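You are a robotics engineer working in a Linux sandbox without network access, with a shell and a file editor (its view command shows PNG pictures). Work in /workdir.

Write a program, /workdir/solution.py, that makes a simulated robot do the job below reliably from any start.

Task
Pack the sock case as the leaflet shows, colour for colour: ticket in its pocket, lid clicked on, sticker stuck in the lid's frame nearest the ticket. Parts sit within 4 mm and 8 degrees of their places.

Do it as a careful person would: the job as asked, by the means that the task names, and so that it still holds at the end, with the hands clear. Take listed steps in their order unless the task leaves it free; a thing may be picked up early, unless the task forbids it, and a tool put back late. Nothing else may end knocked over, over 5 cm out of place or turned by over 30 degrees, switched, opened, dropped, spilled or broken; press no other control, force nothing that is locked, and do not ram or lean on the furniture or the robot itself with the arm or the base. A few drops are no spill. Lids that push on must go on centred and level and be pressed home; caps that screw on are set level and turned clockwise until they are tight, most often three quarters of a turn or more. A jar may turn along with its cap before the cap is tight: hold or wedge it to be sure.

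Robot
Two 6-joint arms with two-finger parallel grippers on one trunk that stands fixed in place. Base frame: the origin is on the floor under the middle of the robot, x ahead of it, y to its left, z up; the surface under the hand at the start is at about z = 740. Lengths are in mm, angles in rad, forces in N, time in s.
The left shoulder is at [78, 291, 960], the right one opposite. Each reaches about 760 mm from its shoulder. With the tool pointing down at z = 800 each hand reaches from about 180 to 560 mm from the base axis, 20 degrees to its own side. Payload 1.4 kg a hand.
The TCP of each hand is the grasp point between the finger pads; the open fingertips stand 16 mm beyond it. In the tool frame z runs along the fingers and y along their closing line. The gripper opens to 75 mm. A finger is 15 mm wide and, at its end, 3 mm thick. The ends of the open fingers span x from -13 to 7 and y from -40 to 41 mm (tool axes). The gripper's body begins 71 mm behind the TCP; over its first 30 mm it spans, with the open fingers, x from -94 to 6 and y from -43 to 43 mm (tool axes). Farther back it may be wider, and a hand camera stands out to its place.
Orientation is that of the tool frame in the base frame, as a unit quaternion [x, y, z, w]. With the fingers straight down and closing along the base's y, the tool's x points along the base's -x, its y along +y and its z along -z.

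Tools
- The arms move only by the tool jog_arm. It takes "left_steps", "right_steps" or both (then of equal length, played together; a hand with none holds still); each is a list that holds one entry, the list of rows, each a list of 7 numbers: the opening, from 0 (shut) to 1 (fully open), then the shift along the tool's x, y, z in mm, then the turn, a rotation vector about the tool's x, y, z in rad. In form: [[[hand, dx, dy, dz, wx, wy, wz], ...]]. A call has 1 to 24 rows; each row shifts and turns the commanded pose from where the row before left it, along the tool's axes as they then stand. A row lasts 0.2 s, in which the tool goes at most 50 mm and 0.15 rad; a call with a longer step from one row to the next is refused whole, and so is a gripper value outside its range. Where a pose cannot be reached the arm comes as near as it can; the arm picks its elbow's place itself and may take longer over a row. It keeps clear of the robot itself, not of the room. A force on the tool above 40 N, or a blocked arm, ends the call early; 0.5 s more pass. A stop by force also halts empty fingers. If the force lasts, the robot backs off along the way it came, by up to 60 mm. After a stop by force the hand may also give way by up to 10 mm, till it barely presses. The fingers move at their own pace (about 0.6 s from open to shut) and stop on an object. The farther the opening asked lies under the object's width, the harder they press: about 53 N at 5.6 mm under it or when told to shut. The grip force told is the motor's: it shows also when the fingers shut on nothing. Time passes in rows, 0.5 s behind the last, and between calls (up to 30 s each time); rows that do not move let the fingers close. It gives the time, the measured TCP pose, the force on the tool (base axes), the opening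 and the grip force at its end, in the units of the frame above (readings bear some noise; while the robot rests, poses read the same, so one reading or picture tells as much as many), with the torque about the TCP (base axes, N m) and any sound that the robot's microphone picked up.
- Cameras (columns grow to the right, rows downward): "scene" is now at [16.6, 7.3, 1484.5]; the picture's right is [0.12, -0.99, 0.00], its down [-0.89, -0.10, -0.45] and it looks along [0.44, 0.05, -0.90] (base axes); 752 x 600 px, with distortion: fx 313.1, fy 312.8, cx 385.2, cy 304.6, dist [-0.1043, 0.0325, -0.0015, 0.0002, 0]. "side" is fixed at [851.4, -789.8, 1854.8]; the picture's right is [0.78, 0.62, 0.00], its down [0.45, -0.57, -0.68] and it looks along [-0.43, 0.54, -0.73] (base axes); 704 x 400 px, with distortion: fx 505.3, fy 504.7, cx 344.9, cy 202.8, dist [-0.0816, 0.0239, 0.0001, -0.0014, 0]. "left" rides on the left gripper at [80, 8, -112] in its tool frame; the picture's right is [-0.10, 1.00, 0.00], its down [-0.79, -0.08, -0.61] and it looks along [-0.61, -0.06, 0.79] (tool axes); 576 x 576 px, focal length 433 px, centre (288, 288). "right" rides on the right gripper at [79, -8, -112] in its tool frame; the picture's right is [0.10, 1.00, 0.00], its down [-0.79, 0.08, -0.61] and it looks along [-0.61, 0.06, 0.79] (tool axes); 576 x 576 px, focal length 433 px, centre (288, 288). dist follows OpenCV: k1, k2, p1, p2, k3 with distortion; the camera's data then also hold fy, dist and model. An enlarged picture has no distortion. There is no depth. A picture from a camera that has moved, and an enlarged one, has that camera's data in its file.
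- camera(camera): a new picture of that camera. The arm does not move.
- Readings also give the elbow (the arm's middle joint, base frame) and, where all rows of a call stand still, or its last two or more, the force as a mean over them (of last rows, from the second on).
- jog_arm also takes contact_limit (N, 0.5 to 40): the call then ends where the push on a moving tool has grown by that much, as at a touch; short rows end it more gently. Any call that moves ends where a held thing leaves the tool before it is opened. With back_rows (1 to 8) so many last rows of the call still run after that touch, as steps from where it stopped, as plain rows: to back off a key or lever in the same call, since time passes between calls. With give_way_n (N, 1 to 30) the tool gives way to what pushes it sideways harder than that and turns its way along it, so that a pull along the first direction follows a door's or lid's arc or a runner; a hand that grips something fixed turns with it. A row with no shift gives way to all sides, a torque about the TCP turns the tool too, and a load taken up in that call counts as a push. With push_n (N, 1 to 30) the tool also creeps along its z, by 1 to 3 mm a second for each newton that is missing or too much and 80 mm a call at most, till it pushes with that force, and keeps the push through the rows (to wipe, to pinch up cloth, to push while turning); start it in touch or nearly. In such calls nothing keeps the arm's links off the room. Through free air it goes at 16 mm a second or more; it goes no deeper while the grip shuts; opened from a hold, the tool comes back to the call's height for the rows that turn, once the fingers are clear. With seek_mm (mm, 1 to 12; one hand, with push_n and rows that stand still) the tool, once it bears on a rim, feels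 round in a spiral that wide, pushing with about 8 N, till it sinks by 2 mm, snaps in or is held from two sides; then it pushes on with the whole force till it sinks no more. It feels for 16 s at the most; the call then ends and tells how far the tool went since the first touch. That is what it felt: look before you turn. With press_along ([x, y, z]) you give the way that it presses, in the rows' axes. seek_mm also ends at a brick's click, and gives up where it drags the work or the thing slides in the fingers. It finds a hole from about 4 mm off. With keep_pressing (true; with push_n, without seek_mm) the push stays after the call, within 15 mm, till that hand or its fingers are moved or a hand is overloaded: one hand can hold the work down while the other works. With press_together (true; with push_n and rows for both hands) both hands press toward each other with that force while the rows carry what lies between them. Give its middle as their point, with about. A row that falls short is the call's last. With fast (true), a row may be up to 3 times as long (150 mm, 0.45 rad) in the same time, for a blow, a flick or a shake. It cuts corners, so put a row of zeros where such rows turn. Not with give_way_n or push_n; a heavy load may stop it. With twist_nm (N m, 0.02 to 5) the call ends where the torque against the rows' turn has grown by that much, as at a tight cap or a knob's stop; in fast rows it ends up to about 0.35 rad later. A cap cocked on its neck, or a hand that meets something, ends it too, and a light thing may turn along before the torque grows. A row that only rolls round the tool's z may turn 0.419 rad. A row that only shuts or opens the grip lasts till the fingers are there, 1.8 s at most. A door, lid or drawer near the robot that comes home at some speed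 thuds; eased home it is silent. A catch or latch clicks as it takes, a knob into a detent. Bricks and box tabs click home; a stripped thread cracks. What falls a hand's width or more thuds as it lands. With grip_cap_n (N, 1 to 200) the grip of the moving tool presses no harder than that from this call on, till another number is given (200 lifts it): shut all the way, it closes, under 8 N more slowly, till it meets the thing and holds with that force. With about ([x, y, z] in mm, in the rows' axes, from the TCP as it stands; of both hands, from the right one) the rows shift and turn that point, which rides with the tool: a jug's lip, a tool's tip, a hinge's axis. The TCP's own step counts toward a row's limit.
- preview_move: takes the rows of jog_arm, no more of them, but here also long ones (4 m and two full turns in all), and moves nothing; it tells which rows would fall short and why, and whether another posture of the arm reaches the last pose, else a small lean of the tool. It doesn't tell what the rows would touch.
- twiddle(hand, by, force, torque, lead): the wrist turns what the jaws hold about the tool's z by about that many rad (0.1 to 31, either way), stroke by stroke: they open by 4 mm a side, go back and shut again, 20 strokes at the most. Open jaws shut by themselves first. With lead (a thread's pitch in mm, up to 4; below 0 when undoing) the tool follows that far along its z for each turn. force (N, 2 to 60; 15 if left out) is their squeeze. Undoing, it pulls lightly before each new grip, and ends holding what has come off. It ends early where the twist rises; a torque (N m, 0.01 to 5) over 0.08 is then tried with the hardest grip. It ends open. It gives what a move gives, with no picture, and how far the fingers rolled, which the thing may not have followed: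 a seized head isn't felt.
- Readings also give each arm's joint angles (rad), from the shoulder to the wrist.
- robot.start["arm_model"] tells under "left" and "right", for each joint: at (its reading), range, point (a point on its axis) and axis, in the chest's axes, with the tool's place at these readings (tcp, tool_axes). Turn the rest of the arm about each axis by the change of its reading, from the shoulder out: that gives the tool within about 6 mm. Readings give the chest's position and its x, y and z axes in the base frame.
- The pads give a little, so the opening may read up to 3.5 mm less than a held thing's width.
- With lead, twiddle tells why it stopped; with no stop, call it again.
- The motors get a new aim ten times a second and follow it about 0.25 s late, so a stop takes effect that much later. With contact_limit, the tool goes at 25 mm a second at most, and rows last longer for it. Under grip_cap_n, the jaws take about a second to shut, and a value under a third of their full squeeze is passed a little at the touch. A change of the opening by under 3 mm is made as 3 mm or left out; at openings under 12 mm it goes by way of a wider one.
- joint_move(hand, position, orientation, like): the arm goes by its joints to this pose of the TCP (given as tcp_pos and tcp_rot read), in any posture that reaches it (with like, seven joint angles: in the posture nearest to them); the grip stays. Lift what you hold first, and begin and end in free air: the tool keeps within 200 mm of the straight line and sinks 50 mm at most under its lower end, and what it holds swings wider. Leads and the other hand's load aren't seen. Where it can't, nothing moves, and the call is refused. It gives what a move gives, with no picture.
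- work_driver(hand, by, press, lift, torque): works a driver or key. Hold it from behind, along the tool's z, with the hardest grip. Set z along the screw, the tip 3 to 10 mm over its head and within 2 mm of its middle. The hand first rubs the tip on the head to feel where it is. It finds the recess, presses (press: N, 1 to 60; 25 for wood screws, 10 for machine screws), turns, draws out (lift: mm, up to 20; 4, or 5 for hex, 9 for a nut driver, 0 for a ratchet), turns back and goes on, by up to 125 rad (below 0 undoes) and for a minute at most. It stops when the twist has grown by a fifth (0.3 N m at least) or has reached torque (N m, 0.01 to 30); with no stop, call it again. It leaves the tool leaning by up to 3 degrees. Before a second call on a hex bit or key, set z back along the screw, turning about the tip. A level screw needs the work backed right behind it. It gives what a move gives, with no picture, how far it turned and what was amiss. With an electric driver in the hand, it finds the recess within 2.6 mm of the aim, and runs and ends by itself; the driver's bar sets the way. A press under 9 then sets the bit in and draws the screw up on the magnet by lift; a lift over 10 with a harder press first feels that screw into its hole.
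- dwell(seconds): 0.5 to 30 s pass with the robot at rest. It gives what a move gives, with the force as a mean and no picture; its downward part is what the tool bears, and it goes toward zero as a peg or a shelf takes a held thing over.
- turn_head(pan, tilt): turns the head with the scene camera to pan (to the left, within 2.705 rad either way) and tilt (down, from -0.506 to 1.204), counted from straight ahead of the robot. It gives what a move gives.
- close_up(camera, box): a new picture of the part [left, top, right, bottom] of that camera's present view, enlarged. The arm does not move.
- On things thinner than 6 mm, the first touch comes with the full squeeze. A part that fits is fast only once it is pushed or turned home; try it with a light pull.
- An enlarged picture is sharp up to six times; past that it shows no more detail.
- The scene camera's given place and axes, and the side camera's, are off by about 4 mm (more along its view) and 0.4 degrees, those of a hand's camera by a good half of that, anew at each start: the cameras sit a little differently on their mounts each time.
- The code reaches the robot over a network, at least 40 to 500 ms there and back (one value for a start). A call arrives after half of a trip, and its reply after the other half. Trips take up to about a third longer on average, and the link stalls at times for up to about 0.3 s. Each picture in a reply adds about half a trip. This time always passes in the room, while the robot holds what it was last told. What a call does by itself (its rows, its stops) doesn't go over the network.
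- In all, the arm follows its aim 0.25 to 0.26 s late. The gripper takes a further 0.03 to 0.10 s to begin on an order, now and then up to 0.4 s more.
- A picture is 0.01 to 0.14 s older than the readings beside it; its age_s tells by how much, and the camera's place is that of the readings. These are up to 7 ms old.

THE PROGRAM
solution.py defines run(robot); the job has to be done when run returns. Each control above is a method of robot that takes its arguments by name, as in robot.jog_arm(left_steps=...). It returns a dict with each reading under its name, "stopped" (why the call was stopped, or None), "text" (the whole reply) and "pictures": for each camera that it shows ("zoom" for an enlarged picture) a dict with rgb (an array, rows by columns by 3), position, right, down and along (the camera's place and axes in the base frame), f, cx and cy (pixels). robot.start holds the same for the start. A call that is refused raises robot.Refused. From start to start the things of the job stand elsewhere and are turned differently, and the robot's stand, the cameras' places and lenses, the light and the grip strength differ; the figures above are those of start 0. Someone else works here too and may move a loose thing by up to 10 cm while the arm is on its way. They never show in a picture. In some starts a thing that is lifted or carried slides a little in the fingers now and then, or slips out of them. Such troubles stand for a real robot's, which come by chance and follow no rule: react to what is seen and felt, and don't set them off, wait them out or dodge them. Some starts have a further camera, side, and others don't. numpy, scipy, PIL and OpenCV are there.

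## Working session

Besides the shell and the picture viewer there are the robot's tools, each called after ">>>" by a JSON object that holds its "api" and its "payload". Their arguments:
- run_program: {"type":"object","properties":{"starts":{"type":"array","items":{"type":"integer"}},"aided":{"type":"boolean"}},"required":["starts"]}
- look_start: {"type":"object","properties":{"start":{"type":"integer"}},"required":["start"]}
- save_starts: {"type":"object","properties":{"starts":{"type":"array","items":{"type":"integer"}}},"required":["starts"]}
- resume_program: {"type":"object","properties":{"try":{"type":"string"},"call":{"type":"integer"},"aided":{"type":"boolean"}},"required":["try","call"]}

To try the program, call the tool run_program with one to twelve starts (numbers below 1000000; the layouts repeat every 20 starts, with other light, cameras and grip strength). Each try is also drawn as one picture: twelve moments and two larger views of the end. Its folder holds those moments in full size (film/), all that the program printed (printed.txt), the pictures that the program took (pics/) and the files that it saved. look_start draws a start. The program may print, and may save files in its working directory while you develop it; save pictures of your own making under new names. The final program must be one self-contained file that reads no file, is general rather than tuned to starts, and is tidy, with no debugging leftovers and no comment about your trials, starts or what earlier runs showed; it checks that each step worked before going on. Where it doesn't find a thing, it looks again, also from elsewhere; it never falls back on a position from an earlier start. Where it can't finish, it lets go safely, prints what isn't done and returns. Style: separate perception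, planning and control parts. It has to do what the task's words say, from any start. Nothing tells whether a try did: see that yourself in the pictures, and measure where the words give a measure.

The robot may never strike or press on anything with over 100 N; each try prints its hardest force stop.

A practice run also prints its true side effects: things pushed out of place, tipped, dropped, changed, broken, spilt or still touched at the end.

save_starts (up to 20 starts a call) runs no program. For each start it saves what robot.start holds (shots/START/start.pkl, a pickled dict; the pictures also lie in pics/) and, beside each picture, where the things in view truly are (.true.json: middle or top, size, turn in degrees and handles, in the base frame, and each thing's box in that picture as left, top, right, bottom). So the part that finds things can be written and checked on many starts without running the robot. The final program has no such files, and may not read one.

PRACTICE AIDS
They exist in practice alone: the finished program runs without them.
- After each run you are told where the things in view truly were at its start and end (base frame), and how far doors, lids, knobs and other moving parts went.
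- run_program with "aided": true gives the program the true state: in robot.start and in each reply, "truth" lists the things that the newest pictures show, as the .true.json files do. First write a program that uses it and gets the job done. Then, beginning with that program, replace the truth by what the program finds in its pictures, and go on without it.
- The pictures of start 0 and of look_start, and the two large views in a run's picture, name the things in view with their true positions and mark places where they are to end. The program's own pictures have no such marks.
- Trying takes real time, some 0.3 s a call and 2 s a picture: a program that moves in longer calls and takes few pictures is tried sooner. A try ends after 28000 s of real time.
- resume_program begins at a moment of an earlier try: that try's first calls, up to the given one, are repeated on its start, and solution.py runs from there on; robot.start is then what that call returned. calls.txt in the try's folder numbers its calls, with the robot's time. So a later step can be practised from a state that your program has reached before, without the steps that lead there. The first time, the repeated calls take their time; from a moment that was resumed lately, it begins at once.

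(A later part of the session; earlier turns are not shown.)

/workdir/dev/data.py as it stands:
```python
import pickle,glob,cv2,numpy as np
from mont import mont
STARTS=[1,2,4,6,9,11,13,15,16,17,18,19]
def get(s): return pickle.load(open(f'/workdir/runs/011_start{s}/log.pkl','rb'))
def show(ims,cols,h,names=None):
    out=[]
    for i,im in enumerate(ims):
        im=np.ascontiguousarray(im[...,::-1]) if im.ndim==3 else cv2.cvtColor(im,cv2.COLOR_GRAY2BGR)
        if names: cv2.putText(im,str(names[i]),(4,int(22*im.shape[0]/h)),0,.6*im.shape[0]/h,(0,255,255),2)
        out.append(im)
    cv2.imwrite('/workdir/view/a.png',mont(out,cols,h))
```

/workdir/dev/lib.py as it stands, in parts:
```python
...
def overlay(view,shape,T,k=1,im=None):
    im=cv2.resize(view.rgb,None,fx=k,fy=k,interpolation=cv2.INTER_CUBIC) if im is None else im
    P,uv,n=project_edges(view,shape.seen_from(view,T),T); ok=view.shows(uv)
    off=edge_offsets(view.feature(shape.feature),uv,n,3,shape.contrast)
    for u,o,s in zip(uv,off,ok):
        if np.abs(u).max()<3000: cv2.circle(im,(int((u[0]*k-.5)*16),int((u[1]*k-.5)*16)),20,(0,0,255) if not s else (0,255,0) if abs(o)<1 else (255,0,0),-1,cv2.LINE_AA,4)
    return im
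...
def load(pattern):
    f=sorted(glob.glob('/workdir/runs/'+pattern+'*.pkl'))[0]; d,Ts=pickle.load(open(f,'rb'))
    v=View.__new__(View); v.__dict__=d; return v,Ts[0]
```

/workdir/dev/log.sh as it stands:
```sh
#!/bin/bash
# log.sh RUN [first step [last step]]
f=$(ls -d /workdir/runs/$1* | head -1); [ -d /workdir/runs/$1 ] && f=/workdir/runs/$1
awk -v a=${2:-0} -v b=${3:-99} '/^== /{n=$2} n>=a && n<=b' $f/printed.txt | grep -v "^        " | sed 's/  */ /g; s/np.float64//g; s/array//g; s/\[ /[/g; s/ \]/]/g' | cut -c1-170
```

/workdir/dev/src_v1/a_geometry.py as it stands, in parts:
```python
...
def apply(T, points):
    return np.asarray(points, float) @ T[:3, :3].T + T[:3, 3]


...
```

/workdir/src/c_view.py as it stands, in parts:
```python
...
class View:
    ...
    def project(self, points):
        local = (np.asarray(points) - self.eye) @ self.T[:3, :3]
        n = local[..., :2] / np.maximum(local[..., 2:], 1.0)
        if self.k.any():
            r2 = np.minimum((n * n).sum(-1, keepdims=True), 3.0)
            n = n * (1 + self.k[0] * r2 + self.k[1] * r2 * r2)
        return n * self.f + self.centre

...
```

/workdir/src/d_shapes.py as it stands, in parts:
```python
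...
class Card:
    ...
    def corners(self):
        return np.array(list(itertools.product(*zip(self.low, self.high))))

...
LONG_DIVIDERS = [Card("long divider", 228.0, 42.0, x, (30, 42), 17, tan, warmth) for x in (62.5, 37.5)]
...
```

>>> {"api": "run_program", "payload": {"starts": [0,1,2,11,15,4], "aided": true}}

```text
start 0: the program ran to its end; ended at 1402 s after 618 calls; force stops 0; side effects: case roll11 is still touched; picture: runs/024_start0/film.png
truly, at the start (base frame, mm): long divider middle [346.0, -310.0, 774.0], turned -90.0 degrees; long divider middle [321.0, -310.0, 774.0], turned -90.0 degrees; short divider middle [296.0, -310.0, 774.0], turned -90.0 degrees; short divider middle [271.0, -310.0, 774.0], turned -90.0 degrees; short divider middle [246.0, -310.0, 774.0], turned -90.0 degrees; pink ticket middle [221.0, -310.0, 786.0], turned -90.0 degrees; teal rolled face cloth middle [297.0, 288.0, 782.0], turned -4.0 degrees; white rolled face cloth middle [447.0, 164.0, 782.0], turned -164.0 degrees; white rolled face cloth middle [499.0, 368.0, 782.0], turned 179.0 degrees; teal rolled face cloth middle [321.0, 367.0, 782.0], turned -179.0 degrees; red sock roll middle [415.0, 246.0, 782.0], turned 98.0 degrees; yellow sock roll middle [540.0, 285.0, 782.0], turned 10.0 degrees; red sock roll middle [415.0, 410.0, 782.0], turned -168.0 degrees; yellow sock roll middle [415.0, 328.0, 782.0], turned -121.0 degrees; black sock roll middle [258.0, 81.0, 782.0], turned 27.0 degrees; black sock roll middle [302.0, 176.0, 782.0], turned -7.0 degrees
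truly, at the end (base frame, mm): long divider middle [482.0, -8.0, 774.0], turned 88.0 degrees; long divider middle [424.0, -5.0, 774.0], turned 88.0 degrees; short divider middle [455.0, 51.0, 774.0], turned -2.0 degrees; short divider middle [453.0, -6.0, 774.0], turned -4.0 degrees; short divider middle [451.0, -64.0, 774.0], turned -2.0 degrees; pink ticket middle [221.0, -311.0, 786.0], turned -89.0 degrees; teal rolled face cloth middle [508.0, -95.0, 786.0], turned -6.0 degrees; white rolled face cloth middle [514.0, 20.0, 786.0], turned 150.0 degrees; white rolled face cloth middle [510.0, -39.0, 786.0], turned 104.0 degrees; teal rolled face cloth middle [513.0, 78.0, 786.0], turned 134.0 degrees; red sock roll middle [453.0, -35.0, 786.0], turned 65.0 degrees; yellow sock roll middle [454.0, 25.0, 786.0], turned -35.0 degrees; red sock roll middle [457.0, 80.0, 786.0], turned 145.0 degrees; yellow sock roll middle [450.0, -94.0, 786.0], turned 178.0 degrees; black sock roll middle [397.0, 82.0, 786.0], turned 42.0 degrees; black sock roll middle [396.0, 24.0, 786.0], turned -114.0 degrees
                                                                                                                                                                                                                                                                                                                                                                                                                                                                                                                                                                                                                                                                                                                                                                                                                                                                                                                                                                                                                                                                                                                                                                                                                                                                                                                                 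                                                                                                                                                                                                                                                                                                                                                                                                                                                                                                                                                                                                                                                                                                                                                                                                                                                                                                 a blue roll in its cell: the fingers don't get round the blue roll
a blue roll in its cell: the blue roll doesn't go into its cell
a blue roll in its cell: the left arm can't reach there
a blue roll in its cell: the left arm can't reach there
Not done: a blue roll in its cell; a blue roll in its cell; all rolls in the middle of their cells; the ticket

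start 1: the program ran to its end; ended at 828 s after 353 calls; force stops 0; side effects: case long0 is still touched; picture: runs/024_start1/film.png
truly, at the start (base frame, mm): long divider middle [446.0, -210.0, 774.0], turned -90.0 degrees; long divider middle [421.0, -210.0, 774.0], turned -90.0 degrees; short divider middle [396.0, -210.0, 774.0], turned -90.0 degrees; short divider middle [371.0, -210.0, 774.0], turned -90.0 degrees; short divider middle [346.0, -210.0, 774.0], turned -90.0 degrees; pink ticket middle [321.0, -210.0, 786.0], turned -90.0 degrees; teal rolled face cloth middle [402.0, 335.0, 782.0], turned -88.0 degrees; white rolled face cloth middle [623.0, 337.0, 782.0], turned -26.0 degrees; white rolled face cloth middle [610.0, 510.0, 782.0], turned 4.0 degrees; teal rolled face cloth middle [371.0, 425.0, 782.0], turned -115.0 degrees; red sock roll middle [341.0, 313.0, 782.0], turned -3.0 degrees; yellow sock roll middle [575.0, 430.0, 782.0], turned -89.0 degrees; red sock roll middle [493.0, 519.0, 782.0], turned -7.0 degrees; yellow sock roll middle [505.0, 369.0, 782.0], turned 73.0 degrees; black sock roll middle [610.0, 264.0, 782.0], turned -74.0 degrees; black sock roll middle [397.0, 236.0, 782.0], turned -100.0 degrees
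truly, at the end (base frame, mm): long divider middle [570.0, 67.0, 797.0], turned -89.0 degrees; long divider middle [421.0, -210.0, 774.0], turned -90.0 degrees; short divider middle [396.0, -210.0, 774.0], turned -90.0 degrees; short divider middle [371.0, -210.0, 774.0], turned -90.0 degrees; short divider middle [346.0, -210.0, 774.0], turned -90.0 degrees; pink ticket middle [321.0, -210.0, 786.0], turned -90.0 degrees; teal rolled face cloth middle [402.0, 335.0, 782.0], turned -88.0 degrees; white rolled face cloth middle [623.0, 337.0, 782.0], turned -26.0 degrees; white rolled face cloth middle [610.0, 510.0, 782.0], turned 4.0 degrees; teal rolled face cloth middle [371.0, 425.0, 782.0], turned -115.0 degrees; red sock roll middle [341.0, 313.0, 782.0], turned -3.0 degrees; yellow sock roll middle [575.0, 430.0, 782.0], turned -89.0 degrees; red sock roll middle [533.0, 474.0, 773.0], turned 51.0 degrees; yellow sock roll middle [439.0, 474.0, 773.0], turned 36.0 degrees; black sock roll middle [643.0, 214.0, 773.0], turned -149.0 degrees; black sock roll middle [397.0, 236.0, 782.0], turned -100.0 degrees
                                                                                                                                                                                                                                                                                                                                                                                                                                                                                                                                                                                                                                                                                                                                                                                                                                                                                                                                                                                                                                                                                                                                                                                                                                                                                                               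                                                                                                                                                                                                                                                                                                                                                                                                                                                                                                                                                                                                                                                                                                                                                                      the long divider in its place: the long divider doesn't go down
the long divider in its place: the long divider doesn't go down
the long divider in its place: the long divider doesn't go down
the long divider in its place: the long divider doesn't go down
the long divider in its place: the long divider doesn't go down
the long divider in its place: the long divider doesn't go down
Not done: the long divider in its place; the long divider in its place; the short divider in its place; the sh

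start 2: the program ran to its end; ended at 632 s after 313 calls; force stops 0; side effects: case long0 is still touched; picture: runs/024_start2/film.png
truly, at the start (base frame, mm): long divider middle [346.0, -410.0, 774.0], turned -90.0 degrees; long divider middle [321.0, -410.0, 774.0], turned -90.0 degrees; short divider middle [296.0, -410.0, 774.0], turned -90.0 degrees; short divider middle [271.0, -410.0, 774.0], turned -90.0 degrees; short divider middle [246.0, -410.0, 774.0], turned -90.0 degrees; pink ticket middle [221.0, -410.0, 786.0], turned -90.0 degrees; teal rolled face cloth middle [242.0, 66.0, 782.0], turned -14.0 degrees; white rolled face cloth middle [550.0, 169.0, 782.0], turned 164.0 degrees; white rolled face cloth middle [538.0, 313.0, 782.0], turned -82.0 degrees; teal rolled face cloth middle [258.0, 192.0, 782.0], turned 178.0 degrees; red sock roll middle [271.0, -3.0, 782.0], turned 92.0 degrees; yellow sock roll middle [492.0, 238.0, 782.0], turned -78.0 degrees; red sock roll middle [443.0, 317.0, 782.0], turned -113.0 degrees; yellow sock roll middle [415.0, 228.0, 782.0], turned -121.0 degrees; black sock roll middle [510.0, 64.0, 782.0], turned -74.0 degrees; black sock roll middle [338.0, 132.0, 782.0], turned 162.0 degrees
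truly, at the end (base frame, mm): long divider middle [503.0, -130.0, 797.0], turned 91.0 degrees; long divider middle [322.0, -410.0, 774.0], turned -89.0 degrees; short divider middle [297.0, -410.0, 774.0], turned -89.0 degrees; short divider middle [272.0, -410.0, 774.0], turned -89.0 degrees; short divider middle [247.0, -411.0, 774.0], turned -89.0 degrees; pink ticket middle [222.0, -411.0, 786.0], turned -89.0 degrees; teal rolled face cloth middle [242.0, 66.0, 782.0], turned -14.0 degrees; white rolled face cloth middle [550.0, 169.0, 782.0], turned 164.0 degrees; white rolled face cloth middle [538.0, 313.0, 782.0], turned -82.0 degrees; teal rolled face cloth middle [258.0, 192.0, 782.0], turned 178.0 degrees; red sock roll middle [271.0, -3.0, 782.0], turned 92.0 degrees; yellow sock roll middle [492.0, 238.0, 782.0], turned -78.0 degrees; red sock roll middle [443.0, 317.0, 782.0], turned -113.0 degrees; yellow sock roll middle [415.0, 228.0, 782.0], turned -121.0 degrees; black sock roll middle [510.0, 64.0, 782.0], turned -74.0 degrees; black sock roll middle [338.0, 132.0, 782.0], turned 163.0 degrees
                                                                                                                                                                                                                                                                                                                                                                                                                                                                                                                                                                                                                                                                                                                                                                                                                                                                                                                                                                                                                                                                                                                                                                                                                                                                                                              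                                                                                                                                                                                                                                                                                                                                                                                                                                                                                                                                                                                                                                                                                                                                                                       the long divider in its place: the long divider doesn't go down
the long divider in its place: the long divider doesn't go down
the long divider in its place: the long divider doesn't go down
the long divider in its place: the long divider doesn't go down
the long divider in its place: the long divider doesn't go down
the long divider in its place: the long divider doesn't go down
Not done: the long divider in its place; the long divider in its place; the short divider in its place; the sh

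start 11: the program ran to its end; ended at 1577 s after 885 calls; force stops 0; side effects: none; picture: runs/024_start11/film.png
truly, at the start (base frame, mm): long divider middle [296.0, -210.0, 774.0], turned -90.0 degrees; long divider middle [271.0, -210.0, 774.0], turned -90.0 degrees; short divider middle [246.0, -210.0, 774.0], turned -90.0 degrees; short divider middle [221.0, -210.0, 774.0], turned -90.0 degrees; short divider middle [196.0, -210.0, 774.0], turned -90.0 degrees; teal rolled face cloth middle [193.0, 313.0, 782.0], turned 155.0 degrees; white rolled face cloth middle [253.0, 195.0, 782.0], turned -2.0 degrees; white rolled face cloth middle [469.0, 528.0, 782.0], turned 94.0 degrees; teal rolled face cloth middle [270.0, 428.0, 782.0], turned 51.0 degrees; red sock roll middle [365.0, 346.0, 782.0], turned 98.0 degrees; yellow sock roll middle [460.0, 428.0, 782.0], turned 145.0 degrees; red sock roll middle [365.0, 510.0, 782.0], turned -168.0 degrees; yellow sock roll middle [365.0, 428.0, 782.0], turned -121.0 degrees; black sock roll middle [512.0, 262.0, 782.0], turned -163.0 degrees; black sock roll middle [352.0, 262.0, 782.0], turned -33.0 degrees; blue sock roll middle [482.0, 340.0, 782.0], turned -53.0 degrees
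truly, at the end (base frame, mm): long divider middle [460.0, 82.0, 774.0], turned -95.0 degrees; long divider middle [403.0, 87.0, 774.0], turned -95.0 degrees; short divider middle [437.0, 142.0, 774.0], turned -4.0 degrees; short divider middle [432.0, 84.0, 774.0], turned 176.0 degrees; short divider middle [426.0, 26.0, 774.0], turned 175.0 degrees; pink ticket middle [198.0, -211.0, 786.0], turned -90.0 degrees; teal rolled face cloth middle [193.0, 313.0, 782.0], turned 155.0 degrees; white rolled face cloth middle [489.0, 51.0, 786.0], turned -29.0 degrees; white rolled face cloth middle [494.0, 109.0, 786.0], turned 3.0 degrees; teal rolled face cloth middle [498.0, 169.0, 786.0], turned 6.0 degrees; red sock roll middle [365.0, 346.0, 782.0], turned 98.0 degrees; yellow sock roll middle [460.0, 428.0, 782.0], turned 145.0 degrees; red sock roll middle [365.0, 510.0, 782.0], turned -168.0 degrees; yellow sock roll middle [365.0, 428.0, 782.0], turned -121.0 degrees; black sock roll middle [512.0, 262.0, 782.0], turned -163.0 degrees; black sock roll middle [352.0, 262.0, 782.0], turned -33.0 degrees
                                                                                                                                                                                                                                                                                                                                                                                                                                                                                                                                                                                                                                                                                                                                                                                                                                                                                                                                                                                                                                                                                                                                                                                                                                                                                                                        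                                                                                                                                                                                                                                                                                                                                                                                                                               the long divider in its place: the long divider doesn't go down
the long divider in its place: the long divider doesn't go down
the long divider in its place: the long divider doesn't go down
the long divider in its place: the long divider doesn't go down
the short divider in its place: the short divider doesn't go down
the short divider in its place: the short divider doesn't go down
the short divider in its place: the short divider doesn't go down
the short divider in its place: the short divider doesn't go down
the short divider in its place: the short divider doesn't go down
the short divider in its place: the short divider doesn't go down
a teal roll in its cell: the left hand's camera doesn't show the teal roll where it should be
a teal roll in its cell: the left arm didn't get where it was sent

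start 15: the program ran to its end; ended at 704 s after 293 calls; force stops 0; side effects: case long1 is still touched; picture: runs/024_start15/film.png
truly, at the start (base frame, mm): long divider middle [296.0, -410.0, 774.0], turned -90.0 degrees; long divider middle [271.0, -410.0, 774.0], turned -90.0 degrees; short divider middle [246.0, -410.0, 774.0], turned -90.0 degrees; short divider middle [221.0, -410.0, 774.0], turned -90.0 degrees; short divider middle [196.0, -410.0, 774.0], turned -90.0 degrees; pink ticket middle [171.0, -410.0, 786.0], turned -90.0 degrees; teal rolled face cloth middle [296.0, 139.0, 782.0], turned -92.0 degrees; white rolled face cloth middle [369.0, 56.0, 782.0], turned -176.0 degrees; white rolled face cloth middle [460.0, 282.0, 782.0], turned 73.0 degrees; teal rolled face cloth middle [211.0, 220.0, 782.0], turned 63.0 degrees; red sock roll middle [472.0, 70.0, 782.0], turned -6.0 degrees; yellow sock roll middle [288.0, 235.0, 782.0], turned 78.0 degrees; red sock roll middle [365.0, 310.0, 782.0], turned -168.0 degrees; yellow sock roll middle [261.0, 318.0, 782.0], turned 40.0 degrees; black sock roll middle [453.0, 199.0, 782.0], turned 109.0 degrees; black sock roll middle [220.0, -19.0, 782.0], turned 102.0 degrees
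truly, at the end (base frame, mm): long divider middle [350.0, -411.0, 774.0], turned -90.0 degrees; long divider middle [439.0, -117.0, 796.0], turned 89.0 degrees; short divider middle [300.0, -410.0, 774.0], turned -90.0 degrees; short divider middle [275.0, -411.0, 774.0], turned -90.0 degrees; short divider middle [250.0, -411.0, 774.0], turned -90.0 degrees; pink ticket middle [225.0, -411.0, 786.0], turned -90.0 degrees; teal rolled face cloth middle [296.0, 139.0, 782.0], turned -91.0 degrees; white rolled face cloth middle [369.0, 56.0, 782.0], turned -176.0 degrees; white rolled face cloth middle [460.0, 282.0, 782.0], turned 73.0 degrees; teal rolled face cloth middle [211.0, 220.0, 782.0], turned 64.0 degrees; red sock roll middle [472.0, 70.0, 782.0], turned -6.0 degrees; yellow sock roll middle [288.0, 235.0, 782.0], turned 78.0 degrees; red sock roll middle [365.0, 310.0, 782.0], turned -168.0 degrees; yellow sock roll middle [261.0, 318.0, 782.0], turned 40.0 degrees; black sock roll middle [453.0, 199.0, 782.0], turned 109.0 degrees; black sock roll middle [220.0, -19.0, 782.0], turned 102.0 degrees
                                                                                                                                                                                                                                                                                                                                                                                                                                                                                                                                                                                                                                                                                                                                                                                                                                                                                                                                                                                                                                                                                                                                                                                                                                                                                                                 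                                                                                                                                                                                                                                                                                                                                                                                                                                                                                                                                                                                                                                                                                      the things found and within reach: the right arm didn't get where it was sent
the long divider in its place: the long divider doesn't go down
the long divider in its place: the long divider doesn't go down
the long divider in its place: the long divider doesn't go down
the long divider in its place: the long divider doesn't go down
the long divider in its place: the long divider doesn't go down
the long divider in its place: the long divider doesn't go down
Not done: the long divider in its place; the long divider in its place; the short divider in its place; the sh

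start 4: the program ran to its end; ended at 1892 s after 830 calls; force stops 0; side effects: case lid is still touched; case lid does not stay where it was left; picture: runs/024_start4/film.png
truly, at the start (base frame, mm): long divider middle [346.0, -260.0, 774.0], turned -90.0 degrees; long divider middle [321.0, -260.0, 774.0], turned -90.0 degrees; short divider middle [296.0, -260.0, 774.0], turned -90.0 degrees; short divider middle [271.0, -260.0, 774.0], turned -90.0 degrees; short divider middle [246.0, -260.0, 774.0], turned -90.0 degrees; pink ticket middle [221.0, -260.0, 786.0], turned -90.0 degrees; teal rolled face cloth middle [341.0, 275.0, 782.0], turned -176.0 degrees; white rolled face cloth middle [463.0, 470.0, 782.0], turned 145.0 degrees; white rolled face cloth middle [535.0, 458.0, 782.0], turned -4.0 degrees; teal rolled face cloth middle [284.0, 364.0, 782.0], turned -159.0 degrees; red sock roll middle [415.0, 296.0, 782.0], turned 98.0 degrees; yellow sock roll middle [256.0, 278.0, 782.0], turned -78.0 degrees; red sock roll middle [362.0, 462.0, 782.0], turned 52.0 degrees; yellow sock roll middle [429.0, 368.0, 782.0], turned -179.0 degrees; black sock roll middle [510.0, 214.0, 782.0], turned -74.0 degrees; black sock roll middle [284.0, 163.0, 782.0], turned 60.0 degrees
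truly, at the end (base frame, mm): long divider middle [487.0, 40.0, 774.0], turned -90.0 degrees; long divider middle [429.0, 39.0, 774.0], turned -90.0 degrees; short divider middle [458.0, 98.0, 774.0], turned -179.0 degrees; short divider middle [458.0, 40.0, 774.0], turned -180.0 degrees; short divider middle [458.0, -19.0, 774.0], turned -179.0 degrees; pink ticket middle [353.0, 39.0, 786.0], turned -90.0 degrees; teal rolled face cloth middle [515.0, -45.0, 786.0], turned 125.0 degrees; white rolled face cloth middle [517.0, 11.0, 786.0], turned 53.0 degrees; white rolled face cloth middle [515.0, 69.0, 786.0], turned -80.0 degrees; teal rolled face cloth middle [517.0, 130.0, 786.0], turned 171.0 degrees; red sock roll middle [459.0, 128.0, 786.0], turned 68.0 degrees; yellow sock roll middle [459.0, -47.0, 786.0], turned -122.0 degrees; red sock roll middle [456.0, 12.0, 786.0], turned -24.0 degrees; yellow sock roll middle [459.0, 70.0, 786.0], turned 31.0 degrees; black sock roll middle [399.0, 70.0, 786.0], turned 165.0 degrees; black sock roll middle [400.0, 129.0, 786.0], turned 60.0 degrees
                                                                                                                                                                                                                                                                                                                                                                                                                                                                                                                                                                                                                                                                                                                                                                                                                                                                                                                                                                                                                                                                                                                                                                                                                                                                                                                           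                                                                                                                                                                                                                                                                                                                                                                                                                                                                                                                                                                                                             the ticket in its place: the ticket doesn't go into its pocket
the ticket in its place: the ticket doesn't go into its pocket
the ticket in its place: the ticket doesn't go into its pocket
the ticket in its place: the ticket doesn't go into its pocket
the lid clicked on: the right arm didn't get where it was sent
the lid clicked on: the right arm can't reach there
the lid clicked on: the right arm can't reach there
the lid clicked on: the right arm can't reach there
the lid clicked on: the right arm can't reach there
the lid clicked on: the right arm can't reach there
Not done: the lid clicked on; the sticker stuck in its frame
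```

```bash
cd /workdir; dev/log.sh 024_start2 0 1 | cut -c1-130 | head -75
```

```text
== 0 the things found and within reach 0.0
 find case [456.6 -111.7 743.3 0.3 0.1 -0.1] 0.92
 find rack [280.3 -410.5 749. 0. 0. -0.1] 0.84
 find lid [460.3 -421.6 749. 0. 0. -0.1] 1.0
 find sticker's block [277.1 -140.3 749. 0. 0. -0.1] 0.83
 rolls [('teal', 239, 64), ('teal', 255, 190), ('white', 547, 167), ('white', 535, 311), ('yellow', 412, 226), ('yellow', 490, 236
 cal [360.5 -24.5 924.7] 0.85 191 [-4.4 1.3 -3.8 0.2 1.5 -3.6]
 cal [352.7 -118. 881.] 0.83 171 [-1. -4.1 2.5 -0.3 0.1 -0.2]
 cal [446.1 5. 893.9] 0.92 200 [1.5 1.9 0.4 -0.5 0.2 0.]
 cal [384.9 -50. 889.4] 0.91 187 [-0.9 -0.5 -0.3 -0. 0.4 -0.1]
 fingers [2.8 -1.2 1.7] 0.9
 offsets [-0.6 -0.55 0.47 -1.23 -1.77 -4.01]
 cal [346.4 -154.6 934.1] 0.84 184 [0.4 2.4 -1.1 1.4 1.7 -1.9]
 cal [370.1 -103.8 895.8] 0.79 155 [0.6 -0.5 1. 0.1 0.2 0.]
 cal [446.2 -206.9 911.1] 0.77 160 [-3.1 2.2 -2.1 0.5 0.5 -0.]
 cal [375.3 -140.7 895.8] 0.82 167 [0.2 -0.1 0.3 -0.2 0. -0.]
 fingers [-4.6 1. -1.1] 0.87
 offsets [0.81 -1.06 0.96 -0.65 1.85 -1.34]
== 1 the long divider in its place 79.1
 find case [453.2 -110.8 749. 0. 0. -0.1] 0.98
 find rack [280.3 -410.5 749. 0. 0. -0.1] 0.84
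 plan long divider right 1.0 pitch 5
 sight rack 0.5 191 [1.5 5.1 2.1 -0.7 -0.1 0.3]
 racked 0.65 75 [0. -0.2 0. 0. -0.1 0.1]
 settle 0 [0.9 -1.5 -1.9 -0.3 -0. 0.1]
 settle 0 [0.3 -0.1 -1.2 -0.2 -0.1 -0.5]
 gap 1.0 [-0.3 -0.4 -0.8 0.1 0.2 -0.2]
 held 0.59 24 [-0.2 -4.1 2.3 -1.2 0. 0.1] | 32 [0.3 -8.6 6.2 -1.9 -0.2 0.1]
 sight case 0.78 129 [1.3 1.8 0.5 0. 0. -0.]
 settle 3 [0.8 0.5 0.2 -0.3 -0.1 -0.1]
 settle 3 [1.6 0.9 -8.6 -0.1 -0.3 -0.1]
 settle 6 [-2.5 -1.7 2.8 0.2 0.5 0.2]
 height [0.8 2.6 7.2 -0.8 -0.3 -0.2] [-0.9 -1. 8.3]
 settle 6 [-1.7 -1.3 0.7 -0.2 0.1 0.1]
 height [-0.5 1.4 6.2 -0. -0.3 0.4] [3.6 -0.6 9.5]
 settle 0 [-0.3 -0.9 1. -0.6 0.6 -0.2]
 height [-0.7 0.5 5.9 0.2 -0.5 0.3] [3.5 0.3 10.3]
Working on the long divider in its place: the long divider doesn't go down
 find case [454.1 -116.8 749. 0. 0. 0.3] 0.98
 held 0.86 30 [0. -0.6 0.6 -0.2 -0. 0.] | 30 [0.1 -1.2 1.6 -0.7 -0. 0.]
 sight case 0.76 113 [1.1 2. 0.6 -0.1 0. -0.]
 settle 1 [-0.1 -0.9 -0.4 -0.3 -0. -0.3]
 settle 3 [0.2 -0.4 -8.6 -0.2 -0.2 0.1]
 settle 6 [2.2 -0.2 -12.1 -0.5 -0.1 -0.1]
 height [-2.2 3.1 39.3 1.3 1.7 -0.4] [-8.3 0.3 32.2]
 settle 6 [4.8 0.1 -10.9 0.4 -0.9 0.1]
 height [-3.7 4.4 38.9 1.5 2. 0.] [-4.2 2.6 32.6]
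 settle 6 [7.1 0. -10.5 -0.6 -1.6 0.1]
 height [-6.7 2. 41.5 0.1 2.5 -0.3] [-8.1 2. 32.6]
Working on the long divider in its place: the long divider doesn't go down
 find case [456.4 -118.3 749. 0. 0. 0.8] 0.98
 held 0.89 31 [0. -0. -0. 0.1 -0. 0.] | 31 [0.1 0.1 -0.6 0.4 -0. 0.]
 sight case 0.77 115 [4. 1. 2.9 -0.2 0. 0.]
 settle 5 [0.8 0.3 -0.2 -0.3 0.2 -0.]
 settle 3 [2.1 0.2 -5.2 0.1 -0.6 -0.1]
 settle 6 [3.3 0.8 -8.8 -0.2 -1. -0.1]
 height [-1.2 4. 36.5 1.6 1.7 0.4] [-7. 3.5 30.6]
 settle 6 [5.8 -0.3 -8.5 0.2 -0.9 0.2]
 height [-4.1 3.4 36.2 1.6 1.7 -0.1] [-2.7 0.7 29.8]
 settle 6 [6.8 0.2 -8.7 -0.3 -1.4 -0.]
 height [-6. 1.5 39.4 -0.1 2.1 -0.5] [-2.2 2.8 31.9]
Working on the long divider in its place: the long divider doesn't go down
 find case [458.5 -120.1 749. 0. 0. 1.] 0.98
 held 0.89 31 [0. 0. -0.1 0.1 -0. 0.] | 31 [0.1 0.2 -0.9 0.5 -0. 0.]
 sight case 0.78 116 [1.2 1.8 0.4 -0.2 0.1 -0.]
 settle 3 [-0.1 -0.5 -0. -0.3 0.1 -0.3]
 settle 3 [0.9 0.3 -8. -0.2 -0.2 0.2]
 settle 6 [2.4 0.3 -11.2 0.1 -0.4 0.1]
 height [0.2 3.7 37.6 2. 1.2 0.6] [-6.2 2.9 32.]
 settle 6 [5.2 -0.1 -10.9 -0. -0.8 -0.1]
 height [-2.2 3.1 37.7 1.9 1.9 0.7] [-4.2 1.5 30.6]
 settle 6 [6.9 1.3 -10.7 -0.1 -1.1 0.1]
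 height [-7.1 -1. 37.8 -0.2 2.2 -0.2] [-4.6 2.8 30.7]
Working on the long divider in its place: the long divider doesn't go down
 find case [460.7 -121.6 749. 0. 0. 1.3] 0.98
```

```bash
cd /workdir; for s in 0 1 2 4 11 15; do echo "-- $s"; dev/log.sh 024_start$s 1 5 | awk '/^==/{n=0} /racked/{r=$0} /held/{if(n==0)printf "%s |%s\n",r,$0; n++} /height/{h=$0} /seated/{print "      ",h,$0}' | cut -c1-200; done; ls runs/024_start2/d01[3-9]*.png
```

```text
-- 0
 racked 0.81 51 [-0.1 -0.2 0. 0. 0.1 0.] | held 1.0 44 [0. 0.1 -0.5 0.1 -0. 0.] | 45 [0.4 -0.5 -0.3 -0.8 -0.1 0.2]
        height [-0.2 0.6 1.6 -0.3 -0.1 -0.1] [0.4 1.8 5.6]  seated 0.77 [0.5 -0.3 -0.2 0.1 -0. 0.1] 0.7
 racked 0.68 30 [-0.3 -3.3 0. 0.1 0.6 -0.2] | held 1.0 48 [0.1 4. -2.1 0.8 -0. -0.] | 48 [0.3 3.6 -0.8 -0.6 -0. 0.1]
        height [-1. -1.2 1.4 -0.3 0.2 -0.2] [0.7 2.5 6.1]  seated 0.79 [0.5 0.2 0. -0. -0. -0.] 0.6
 racked 0.85 46 [-0.1 3.3 -0.1 -0.1 0.2 0.1] | held 0.28 11 [-0.1 -1.6 0.8 -0.5 0. 0.] | 21 [-0.2 -2.2 0.3 -1. 0.1 0.1]
        height [2.6 0.9 2.5 -0.3 -0.6 0.] [0.8 -0.2 2.4]  seated 0.87 [2.4 -0.1 2.4 0. -0. -0.] 2.5
 racked 0.88 64 [0. 2.7 -0.1 0. -0. 0.2] | held 0.53 21 [-0.1 -1.6 0.5 -0.5 0. 0.] | 22 [-0.3 -1.8 -0. -0.5 0.1 0.]
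        height [0.3 1.5 2. -0.2 0.2 0.1] [0.3 0.2 5.2]  seated 0.5 [1.6 0. -0.4 0. -0. -0.5] 2.3
 racked 0.87 47 [0.2 1.1 -0. -0. -0.1 0.1] | held 0.55 23 [-0.1 0.6 -1. 0.2 0. 0.] | 24 [-0.3 0.4 -1.4 0.1 0.1 0.]
        height [0.3 2. 1.7 0. -0. 0.1] [1.9 1.7 7.2]  seated 0.79 [0.8 0.1 -1.8 0. 0. -0.2] 1.8
-- 1
 racked 0.72 75 [-0.1 0.1 -0. 0. -0. -0.1] | held 0.64 29 [-0.2 -2.1 3.5 -0.5 0.1 -0.] | 37 [-0.2 -6.5 7.2 -1.6 0.1 -0.1]
-- 2
 racked 0.65 75 [0. -0.2 0. 0. -0.1 0.1] | held 0.59 24 [-0.2 -4.1 2.3 -1.2 0. 0.1] | 32 [0.3 -8.6 6.2 -1.9 -0.2 0.1]
-- 4
 racked 0.82 101 [0. -0.1 0. -0. -0.1 0.] | held 1.0 44 [-0. 0.6 -0.3 -0. 0. 0.] | 44 [-0.3 1.1 -0.9 0.3 0.1 0.2]
        height [0.4 0.1 -0.6 0.2 -0.3 -0.] [0.5 0.8 6.3]  seated 0.76 [0.3 -0.5 1.9 0.1 0. 0.1] 2.1
 racked 0.89 96 [0.1 0.3 0. -0. -0. -0.] | held 0.95 41 [0. 1.5 0.6 0.3 0. 0.] | 44 [-0.4 0.4 -2.7 -0.8 0.1 0.2]
        height [0.6 1.4 3. 0.2 -0.3 0.4] [0.3 -0.5 4.9]  seated 0.78 [0.4 -0.5 1.1 -0.1 -0. 0.2] 1.4
 racked 0.82 77 [-0.2 -0.2 -0. -0. 0.2 0.1] | held 0.52 22 [-0.1 0.8 1.2 0.2 0. -0.] | 27 [-0. 0.1 1.6 -0.4 -0. -0.1]
        height [-1.3 -0.8 1.2 0.2 0.1 -0.1] [7.1 8.1 0.1]  seated 0.88 [2.1 -0.3 5.1 0. 0. 0.1] 5.1
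 racked 0.8 74 [0. -0.8 0. -0. -0.1 -0.1] | held 0.55 23 [0.1 0.8 -0.2 0.2 -0. 0.] | 23 [0.2 1. -0.6 0.4 -0. 0.]
        height [-0.2 -1.4 2. 0.2 -0.4 0.2] [4.1 3.2 5.2]  seated 0.85 [0.8 0.2 -1.8 0.2 0. 0.1] 2.1
 racked 0.87 82 [0.2 -1.2 -0. 0. -0.2 0.] | held 0.61 25 [0.1 1. 0.1 0.3 -0. 0.] | 28 [0.1 1.6 0.1 1.4 0. 0.1]
        height [-0.9 -0.3 3.6 0.3 -0.2 0.1] [1.9 1.3 5.2]  seated 0.81 [1.3 0. -0.5 0. 0. 0.] 1.3
-- 11
 racked 0.68 79 [-0. -0.2 0. -0. -0.6 -0.1] | held 0.83 34 [0.1 1.3 0.6 0.4 -0. 0.] | 43 [-0.2 -1.2 -4.1 -0.9 0.2 0.2]
        height [-0.6 -0.2 4.1 0.3 0.4 0.1] [0.5 -0.8 6.2]  seated 0.82 [0.4 -0.1 2. 0.2 0. 0.1] 2.3
 racked 0.62 70 [0.1 0.7 0. -0. -0.3 -0.1] | held 0.71 30 [0.1 1.6 0.7 0.4 -0. 0.] | 33 [-0.3 5.7 2.6 0.7 0.2 0.1]
        height [-0. 0.3 4.2 0. 0.1 -0.1] [1.2 -1.8 5.4]  seated 0.83 [0.6 -0.3 1.3 0.4 -0. 0.] 2.0
 racked 0.59 38 [0.2 -0.1 0. 0. -0.1 0.1] | held 0.43 20 [-0. 1.2 -0.9 0.4 0. -0.] | 32 [-0.3 0.9 -1.2 0. 0.1 -0.2]
        height [-0.4 3.9 0.6 0.7 0. -0.3] [0.5 0.9 9.6]  seated 0.88 [1.3 -0.1 2.7 0.7 -0. 0.1] 3.8
 racked 0.63 59 [0.2 -1.6 -0. 0.1 -0.2 0.] | held 0.23 9 [-0. 1.7 1.4 0.6 0. -0.] | 19 [-0.5 1.1 2.4 0.3 0.1 -0.1]
        height [-2.4 -0.4 4.8 -0.1 0.4 0.5] [2.1 1. 6.5]  seated 0.85 [1.3 -0.4 5.9 0.1 -0. 0.1] 6.0
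 racked 0.53 50 [0.3 -1.8 -0. 0.1 -0.1 0.1] | held 0.35 14 [0.1 2.5 1.6 0.9 -0. 0.] | 23 [-0.4 1.9 4.3 1.9 -0. -0.1]
        height [0.2 -2.2 4.2 0.1 -0.2 -0.] [-3.5 -4.8 5.8]  seated 0.76 [-0.1 0.1 -1.5 0.4 0. -0.3] 2.1
-- 15
 racked 0.71 82 [-0. -0.3 0. 0. 0.6 0.1] | held 0.77 33 [0. -2. 1.8 -0.7 -0. 0.] | 43 [0.5 -2.2 0.4 -0.2 -0.2 0.1]
runs/024_start2/d013_case.png
runs/024_start2/d014_rack.png
runs/024_start2/d015_rack.png
runs/024_start2/d016_racked.png
runs/024_start2/d017_held.png
runs/024_start2/d018_case.png
runs/024_start2/d019_case.png
```

```bash
cd /workdir/dev; cat > t8.py <<'E'
from lib import *
ims=[]
for s,card in ((2,LONG_DIVIDERS[0]),(1,LONG_DIVIDERS[0]),(15,LONG_DIVIDERS[0]),(11,LONG_DIVIDERS[0]),(0,LONG_DIVIDERS[0])):
    v,T=load('024_start%d/d*held'%s)
    u=v.project(apply(T,card.corners())); u=u[np.argsort(u[:,1])[:2]].mean(0).astype(int); k=4
    a=cv2.resize((255*(v.rgb/255.)**.7).astype(np.uint8),None,fx=k,fy=k,interpolation=cv2.INTER_CUBIC)
    b=overlay(v,card.held,T,k,a.copy())
    ims.append(np.hstack([x[(u[1]-25)*k:(u[1]+165)*k,(u[0]-20)*k:(u[0]+20)*k] for x in (a,b)]))
cv2.imwrite('/workdir/view/a.png',np.hstack(ims)[...,::-1])
E
python3 t8.py
```

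```text
(no output)
```

View /workdir/view/a.png

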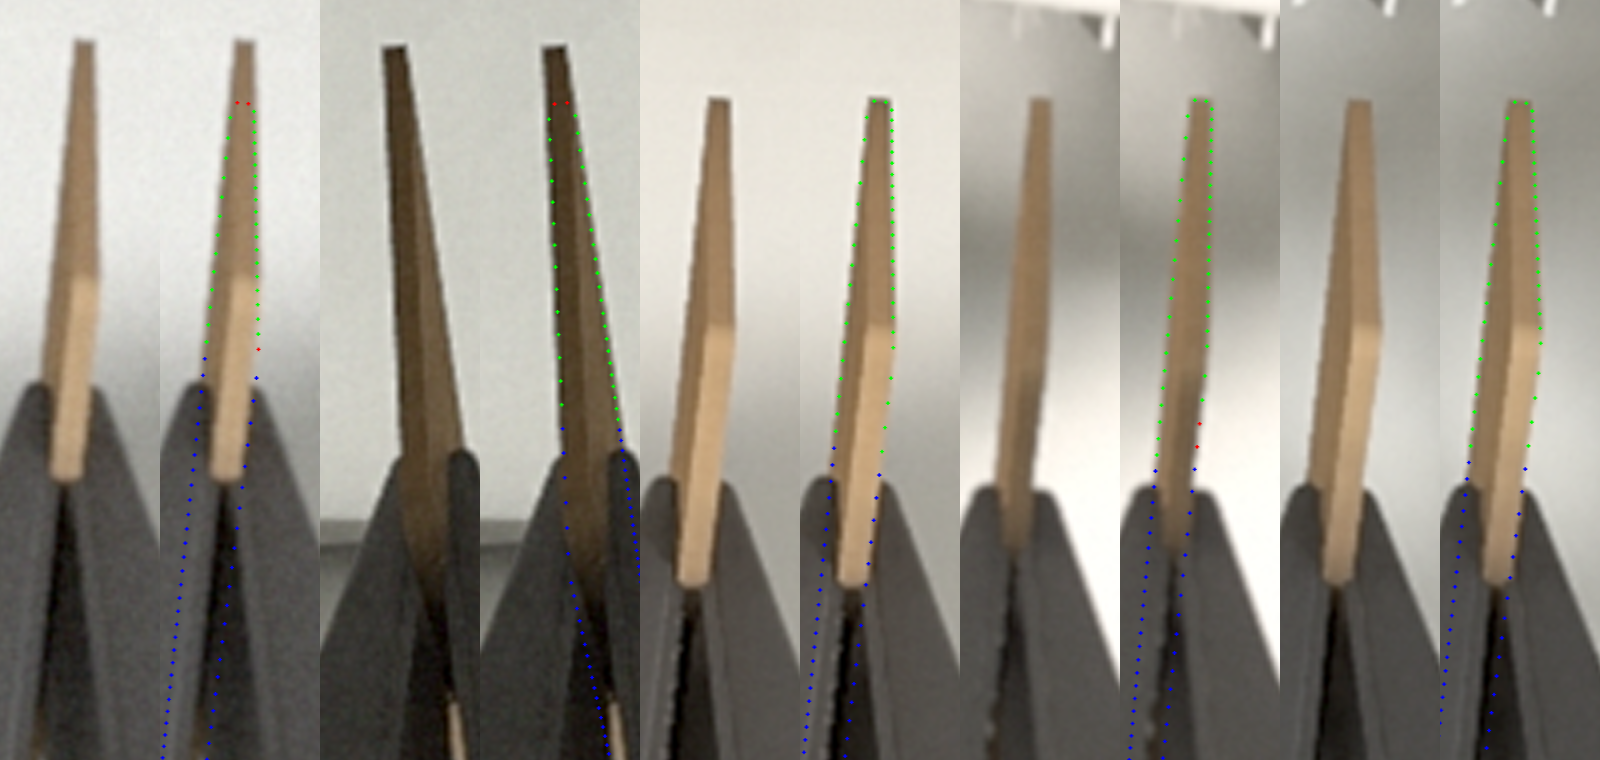

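```bash
cd /workdir; dev/log.sh 024_start15 0 2 | cut -c1-110 | grep -v "cal \[\|rolls \[" | head -82
```

```text
== 0 the things found and within reach 0.0
 find case [412.3 -106.7 742.8 0.2 0.2 0.] 0.94
 find rack [236.5 -405.5 749. 0. 0. 0.] 0.79
 find lid [416.5 -416.4 749. 0. 0. -0.] 1.0
 find sticker's block [232.7 -135.5 749. 0. 0. 0.1] 0.84
 fingers [-3.3 -3.4 5.3] 0.89
 offsets [-0.12 -0.59 0.58 -1.32 -1.56 -0.7]
 fingers [2.1 -0.9 -2.2] 0.93
 offsets [0.55 -0.74 0.67 -1.26 0.24 0.69]
 plan lid right 1.0 pitch 5
 sight lid 0.76 134 [0.5 0.8 3. -0.9 0.1 0.5]
 settle 0 [-0.5 0.6 -0.9 -0.1 -0.2 0.2]
 settle 0 [0.8 0.5 0.6 0.1 -0.2 -0.2]
 gap 15.5 [-0.8 0.8 0.9 -0.2 -0.2 -0.2]
 settle 2 [-0. 0.2 0.1 0.1 0.1 0.5]
 find lid [434. -416.2 749. 0. 0. -0.7] 0.97
 plan rack right 1.0 pitch 5
 sight rack 0.65 168 [0.4 -4.6 1.8 -0.7 0.3 0.2]
 settle 0 [-0.7 -0.1 -0.3 -0.1 0. 0.1]
 settle 0 [0.1 -0.2 -0. -0.1 -0.1 -0.1]
 gap 1.3 [-0.4 0.6 0.2 -0.1 -0.1 -0.3]
 settle 4 [3.7 -0.9 -2.4 0.2 -2.1 -0.5]
 ASTRAY [-49. -67. 95. -67. -52. -52.]
Working on the things found and within reach: the right arm didn't get where it was sent
 find case [408.9 -105.9 749. 0. 0. 0.] 0.92
 find rack [241.3 -406.1 749. 0. 0. 0.9] 0.59
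 find lid [434. -416.1 749. 0. 0. -0.7] 0.98
 find sticker's block [232.7 -135.5 749. 0. 0. 0.1] 0.71
 plan rack right 1.0 pitch 5
 sight rack 0.49 115 [0.7 3.2 0.5 0.1 -0.3 -0.1]
 settle 0 [-0.3 -1. 0.6 0.1 -0.2 -0.1]
 settle 2 [0. 0.1 -1.2 0.5 0.5 -0.4]
 gap 1.3 [-0.5 0.3 -1. -0.6 -0.5 -0.3]
 settle 4 [2.7 0. -2.3 0.1 -3. 0.2]
 find rack [265.4 -406. 749. 0. 0. 0.1] 0.61
== 1 the long divider in its place 193.2
 find case [409. -105.9 749. 0. 0. 0.] 0.93
 find rack [265.4 -406. 749. 0. 0. 0.1] 0.61
 plan long divider right 1.0 pitch 5
 sight rack 0.42 154 [0.2 0.1 0.7 -0.3 0.4 0.3]
 racked 0.71 82 [-0. -0.3 0. 0. 0.6 0.1]
 settle 0 [-0.6 -3.1 -1. -0.7 0.1 -0.2]
 settle 0 [-0.3 1. -0.4 0.1 0.3 0.3]
 gap 1.0 [-1.2 0.9 -0. -0.4 -0.2 0.3]
 held 0.77 33 [0. -2. 1.8 -0.7 -0. 0.] | 43 [0.5 -2.2 0.4 -0.2 -0.2 0.1]
 sight case 0.84 137 [-0.8 2.2 -0.8 -0.1 0.1 0.2]
 settle 1 [0.5 -0.5 0.4 0.2 0. 0.3]
 settle 3 [-1.4 -0.4 -3.3 -0.5 0.3 0.1]
 settle 6 [-0.4 1.7 -5.9 0.2 0.3 -0.1]
 height [-3.5 -1.3 10.6 -2.6 -0. 0.3] [-1.9 -2.2 18.6]
 settle 6 [3. -0.2 2.2 -0. -0.7 -0.7]
 height [-2. 0.3 8.7 -0.7 0.6 -0.2] [-0.4 -2.2 10.]
 settle 6 [3.1 -0.3 -1.7 -0.2 -0.7 -0.1]
 height [1.5 -0.9 8.7 -0.7 -0. 0.2] [-3. -1.1 7.9]
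Working on the long divider in its place: the long divider doesn't go down
 find case [408.9 -108.3 749. 0. 0. -0.7] 0.92
 held 0.6 25 [-0. -0.5 0.1 -0.1 0. 0.] | 31 [-0.1 -5. 4.6 -2.3 0. 0.]
 sight case 0.84 132 [-0.8 2.2 -0.9 -0.1 0.1 0.2]
 settle 10 [2.8 1.5 -2.3 0.5 -0.4 0.2]
 settle 1 [0.9 0.6 -0.9 -0.1 0.1 -0.]
 settle 2 [-0.5 -0.5 0. -0.2 -0. 0.2]
 height [-2.5 -0.1 8. -0.4 0.8 0.2] [0.5 -0.7 9.3]
 settle 1 [-0.2 -1.1 -0.9 -0.3 -0. -0.]
 height [-2.6 0.7 7.7 -0.1 0.8 0.] [1.1 -0.6 9.6]
 settle 6 [0.1 -1.7 -0.3 -0.1 -0.1 0.]
 height [2.7 0.9 7.7 -0.1 -0.3 -0.1] [-3.8 -2.2 9.1]
Working on the long divider in its place: the long divider doesn't go down
 find case [409.2 -109.3 749. 0. 0. -0.8] 0.92
 held 0.62 26 [0. -0.4 0.1 -0.1 -0. 0.] | 29 [0. -4.7 4.5 -2.2 -0. 0.]
 sight case 0.84 134 [-0.6 2.2 -0.9 -0.1 0. 0.2]
 settle 1 [-0.6 -0.6 0.6 -0.1 0.2 -0.1]
 settle 0 [0.7 1. -0.8 0.2 0. 0.2]
 settle 3 [-0.3 -0. 1.5 0. -0.2 -0.1]
 height [-2.5 -0.3 7.9 -0.2 0.4 0.1] [-0.7 1.4 8.3]
 settle 6 [-1.8 0.5 -0.8 0.1 0.3 -0.]
 height [-2.2 -0.2 8.1 -0.2 0.9 0.4] [-1. -1.1 8.8]
 settle 3 [-0.3 0.3 0.7 0.2 0.1 -0.]
 height [-2.5 -0.1 7.7 -0.1 0.6 0.] [-2.4 -1.4 9.3]
Working on the long divider in its place: the long divider doesn't go down
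 find case [409.2 -109.4 749. 0. 0. -0.8] 0.93
 held 0.79 31 [0.1 -3. 2.7 -1.1 -0. 0.] | 33 [0.1 -3.3 3. -1.4 -0.1 0.]
 sight case 0.85 135 [0. 2.1 -0.7 -0.1 -0. 0.1]
```

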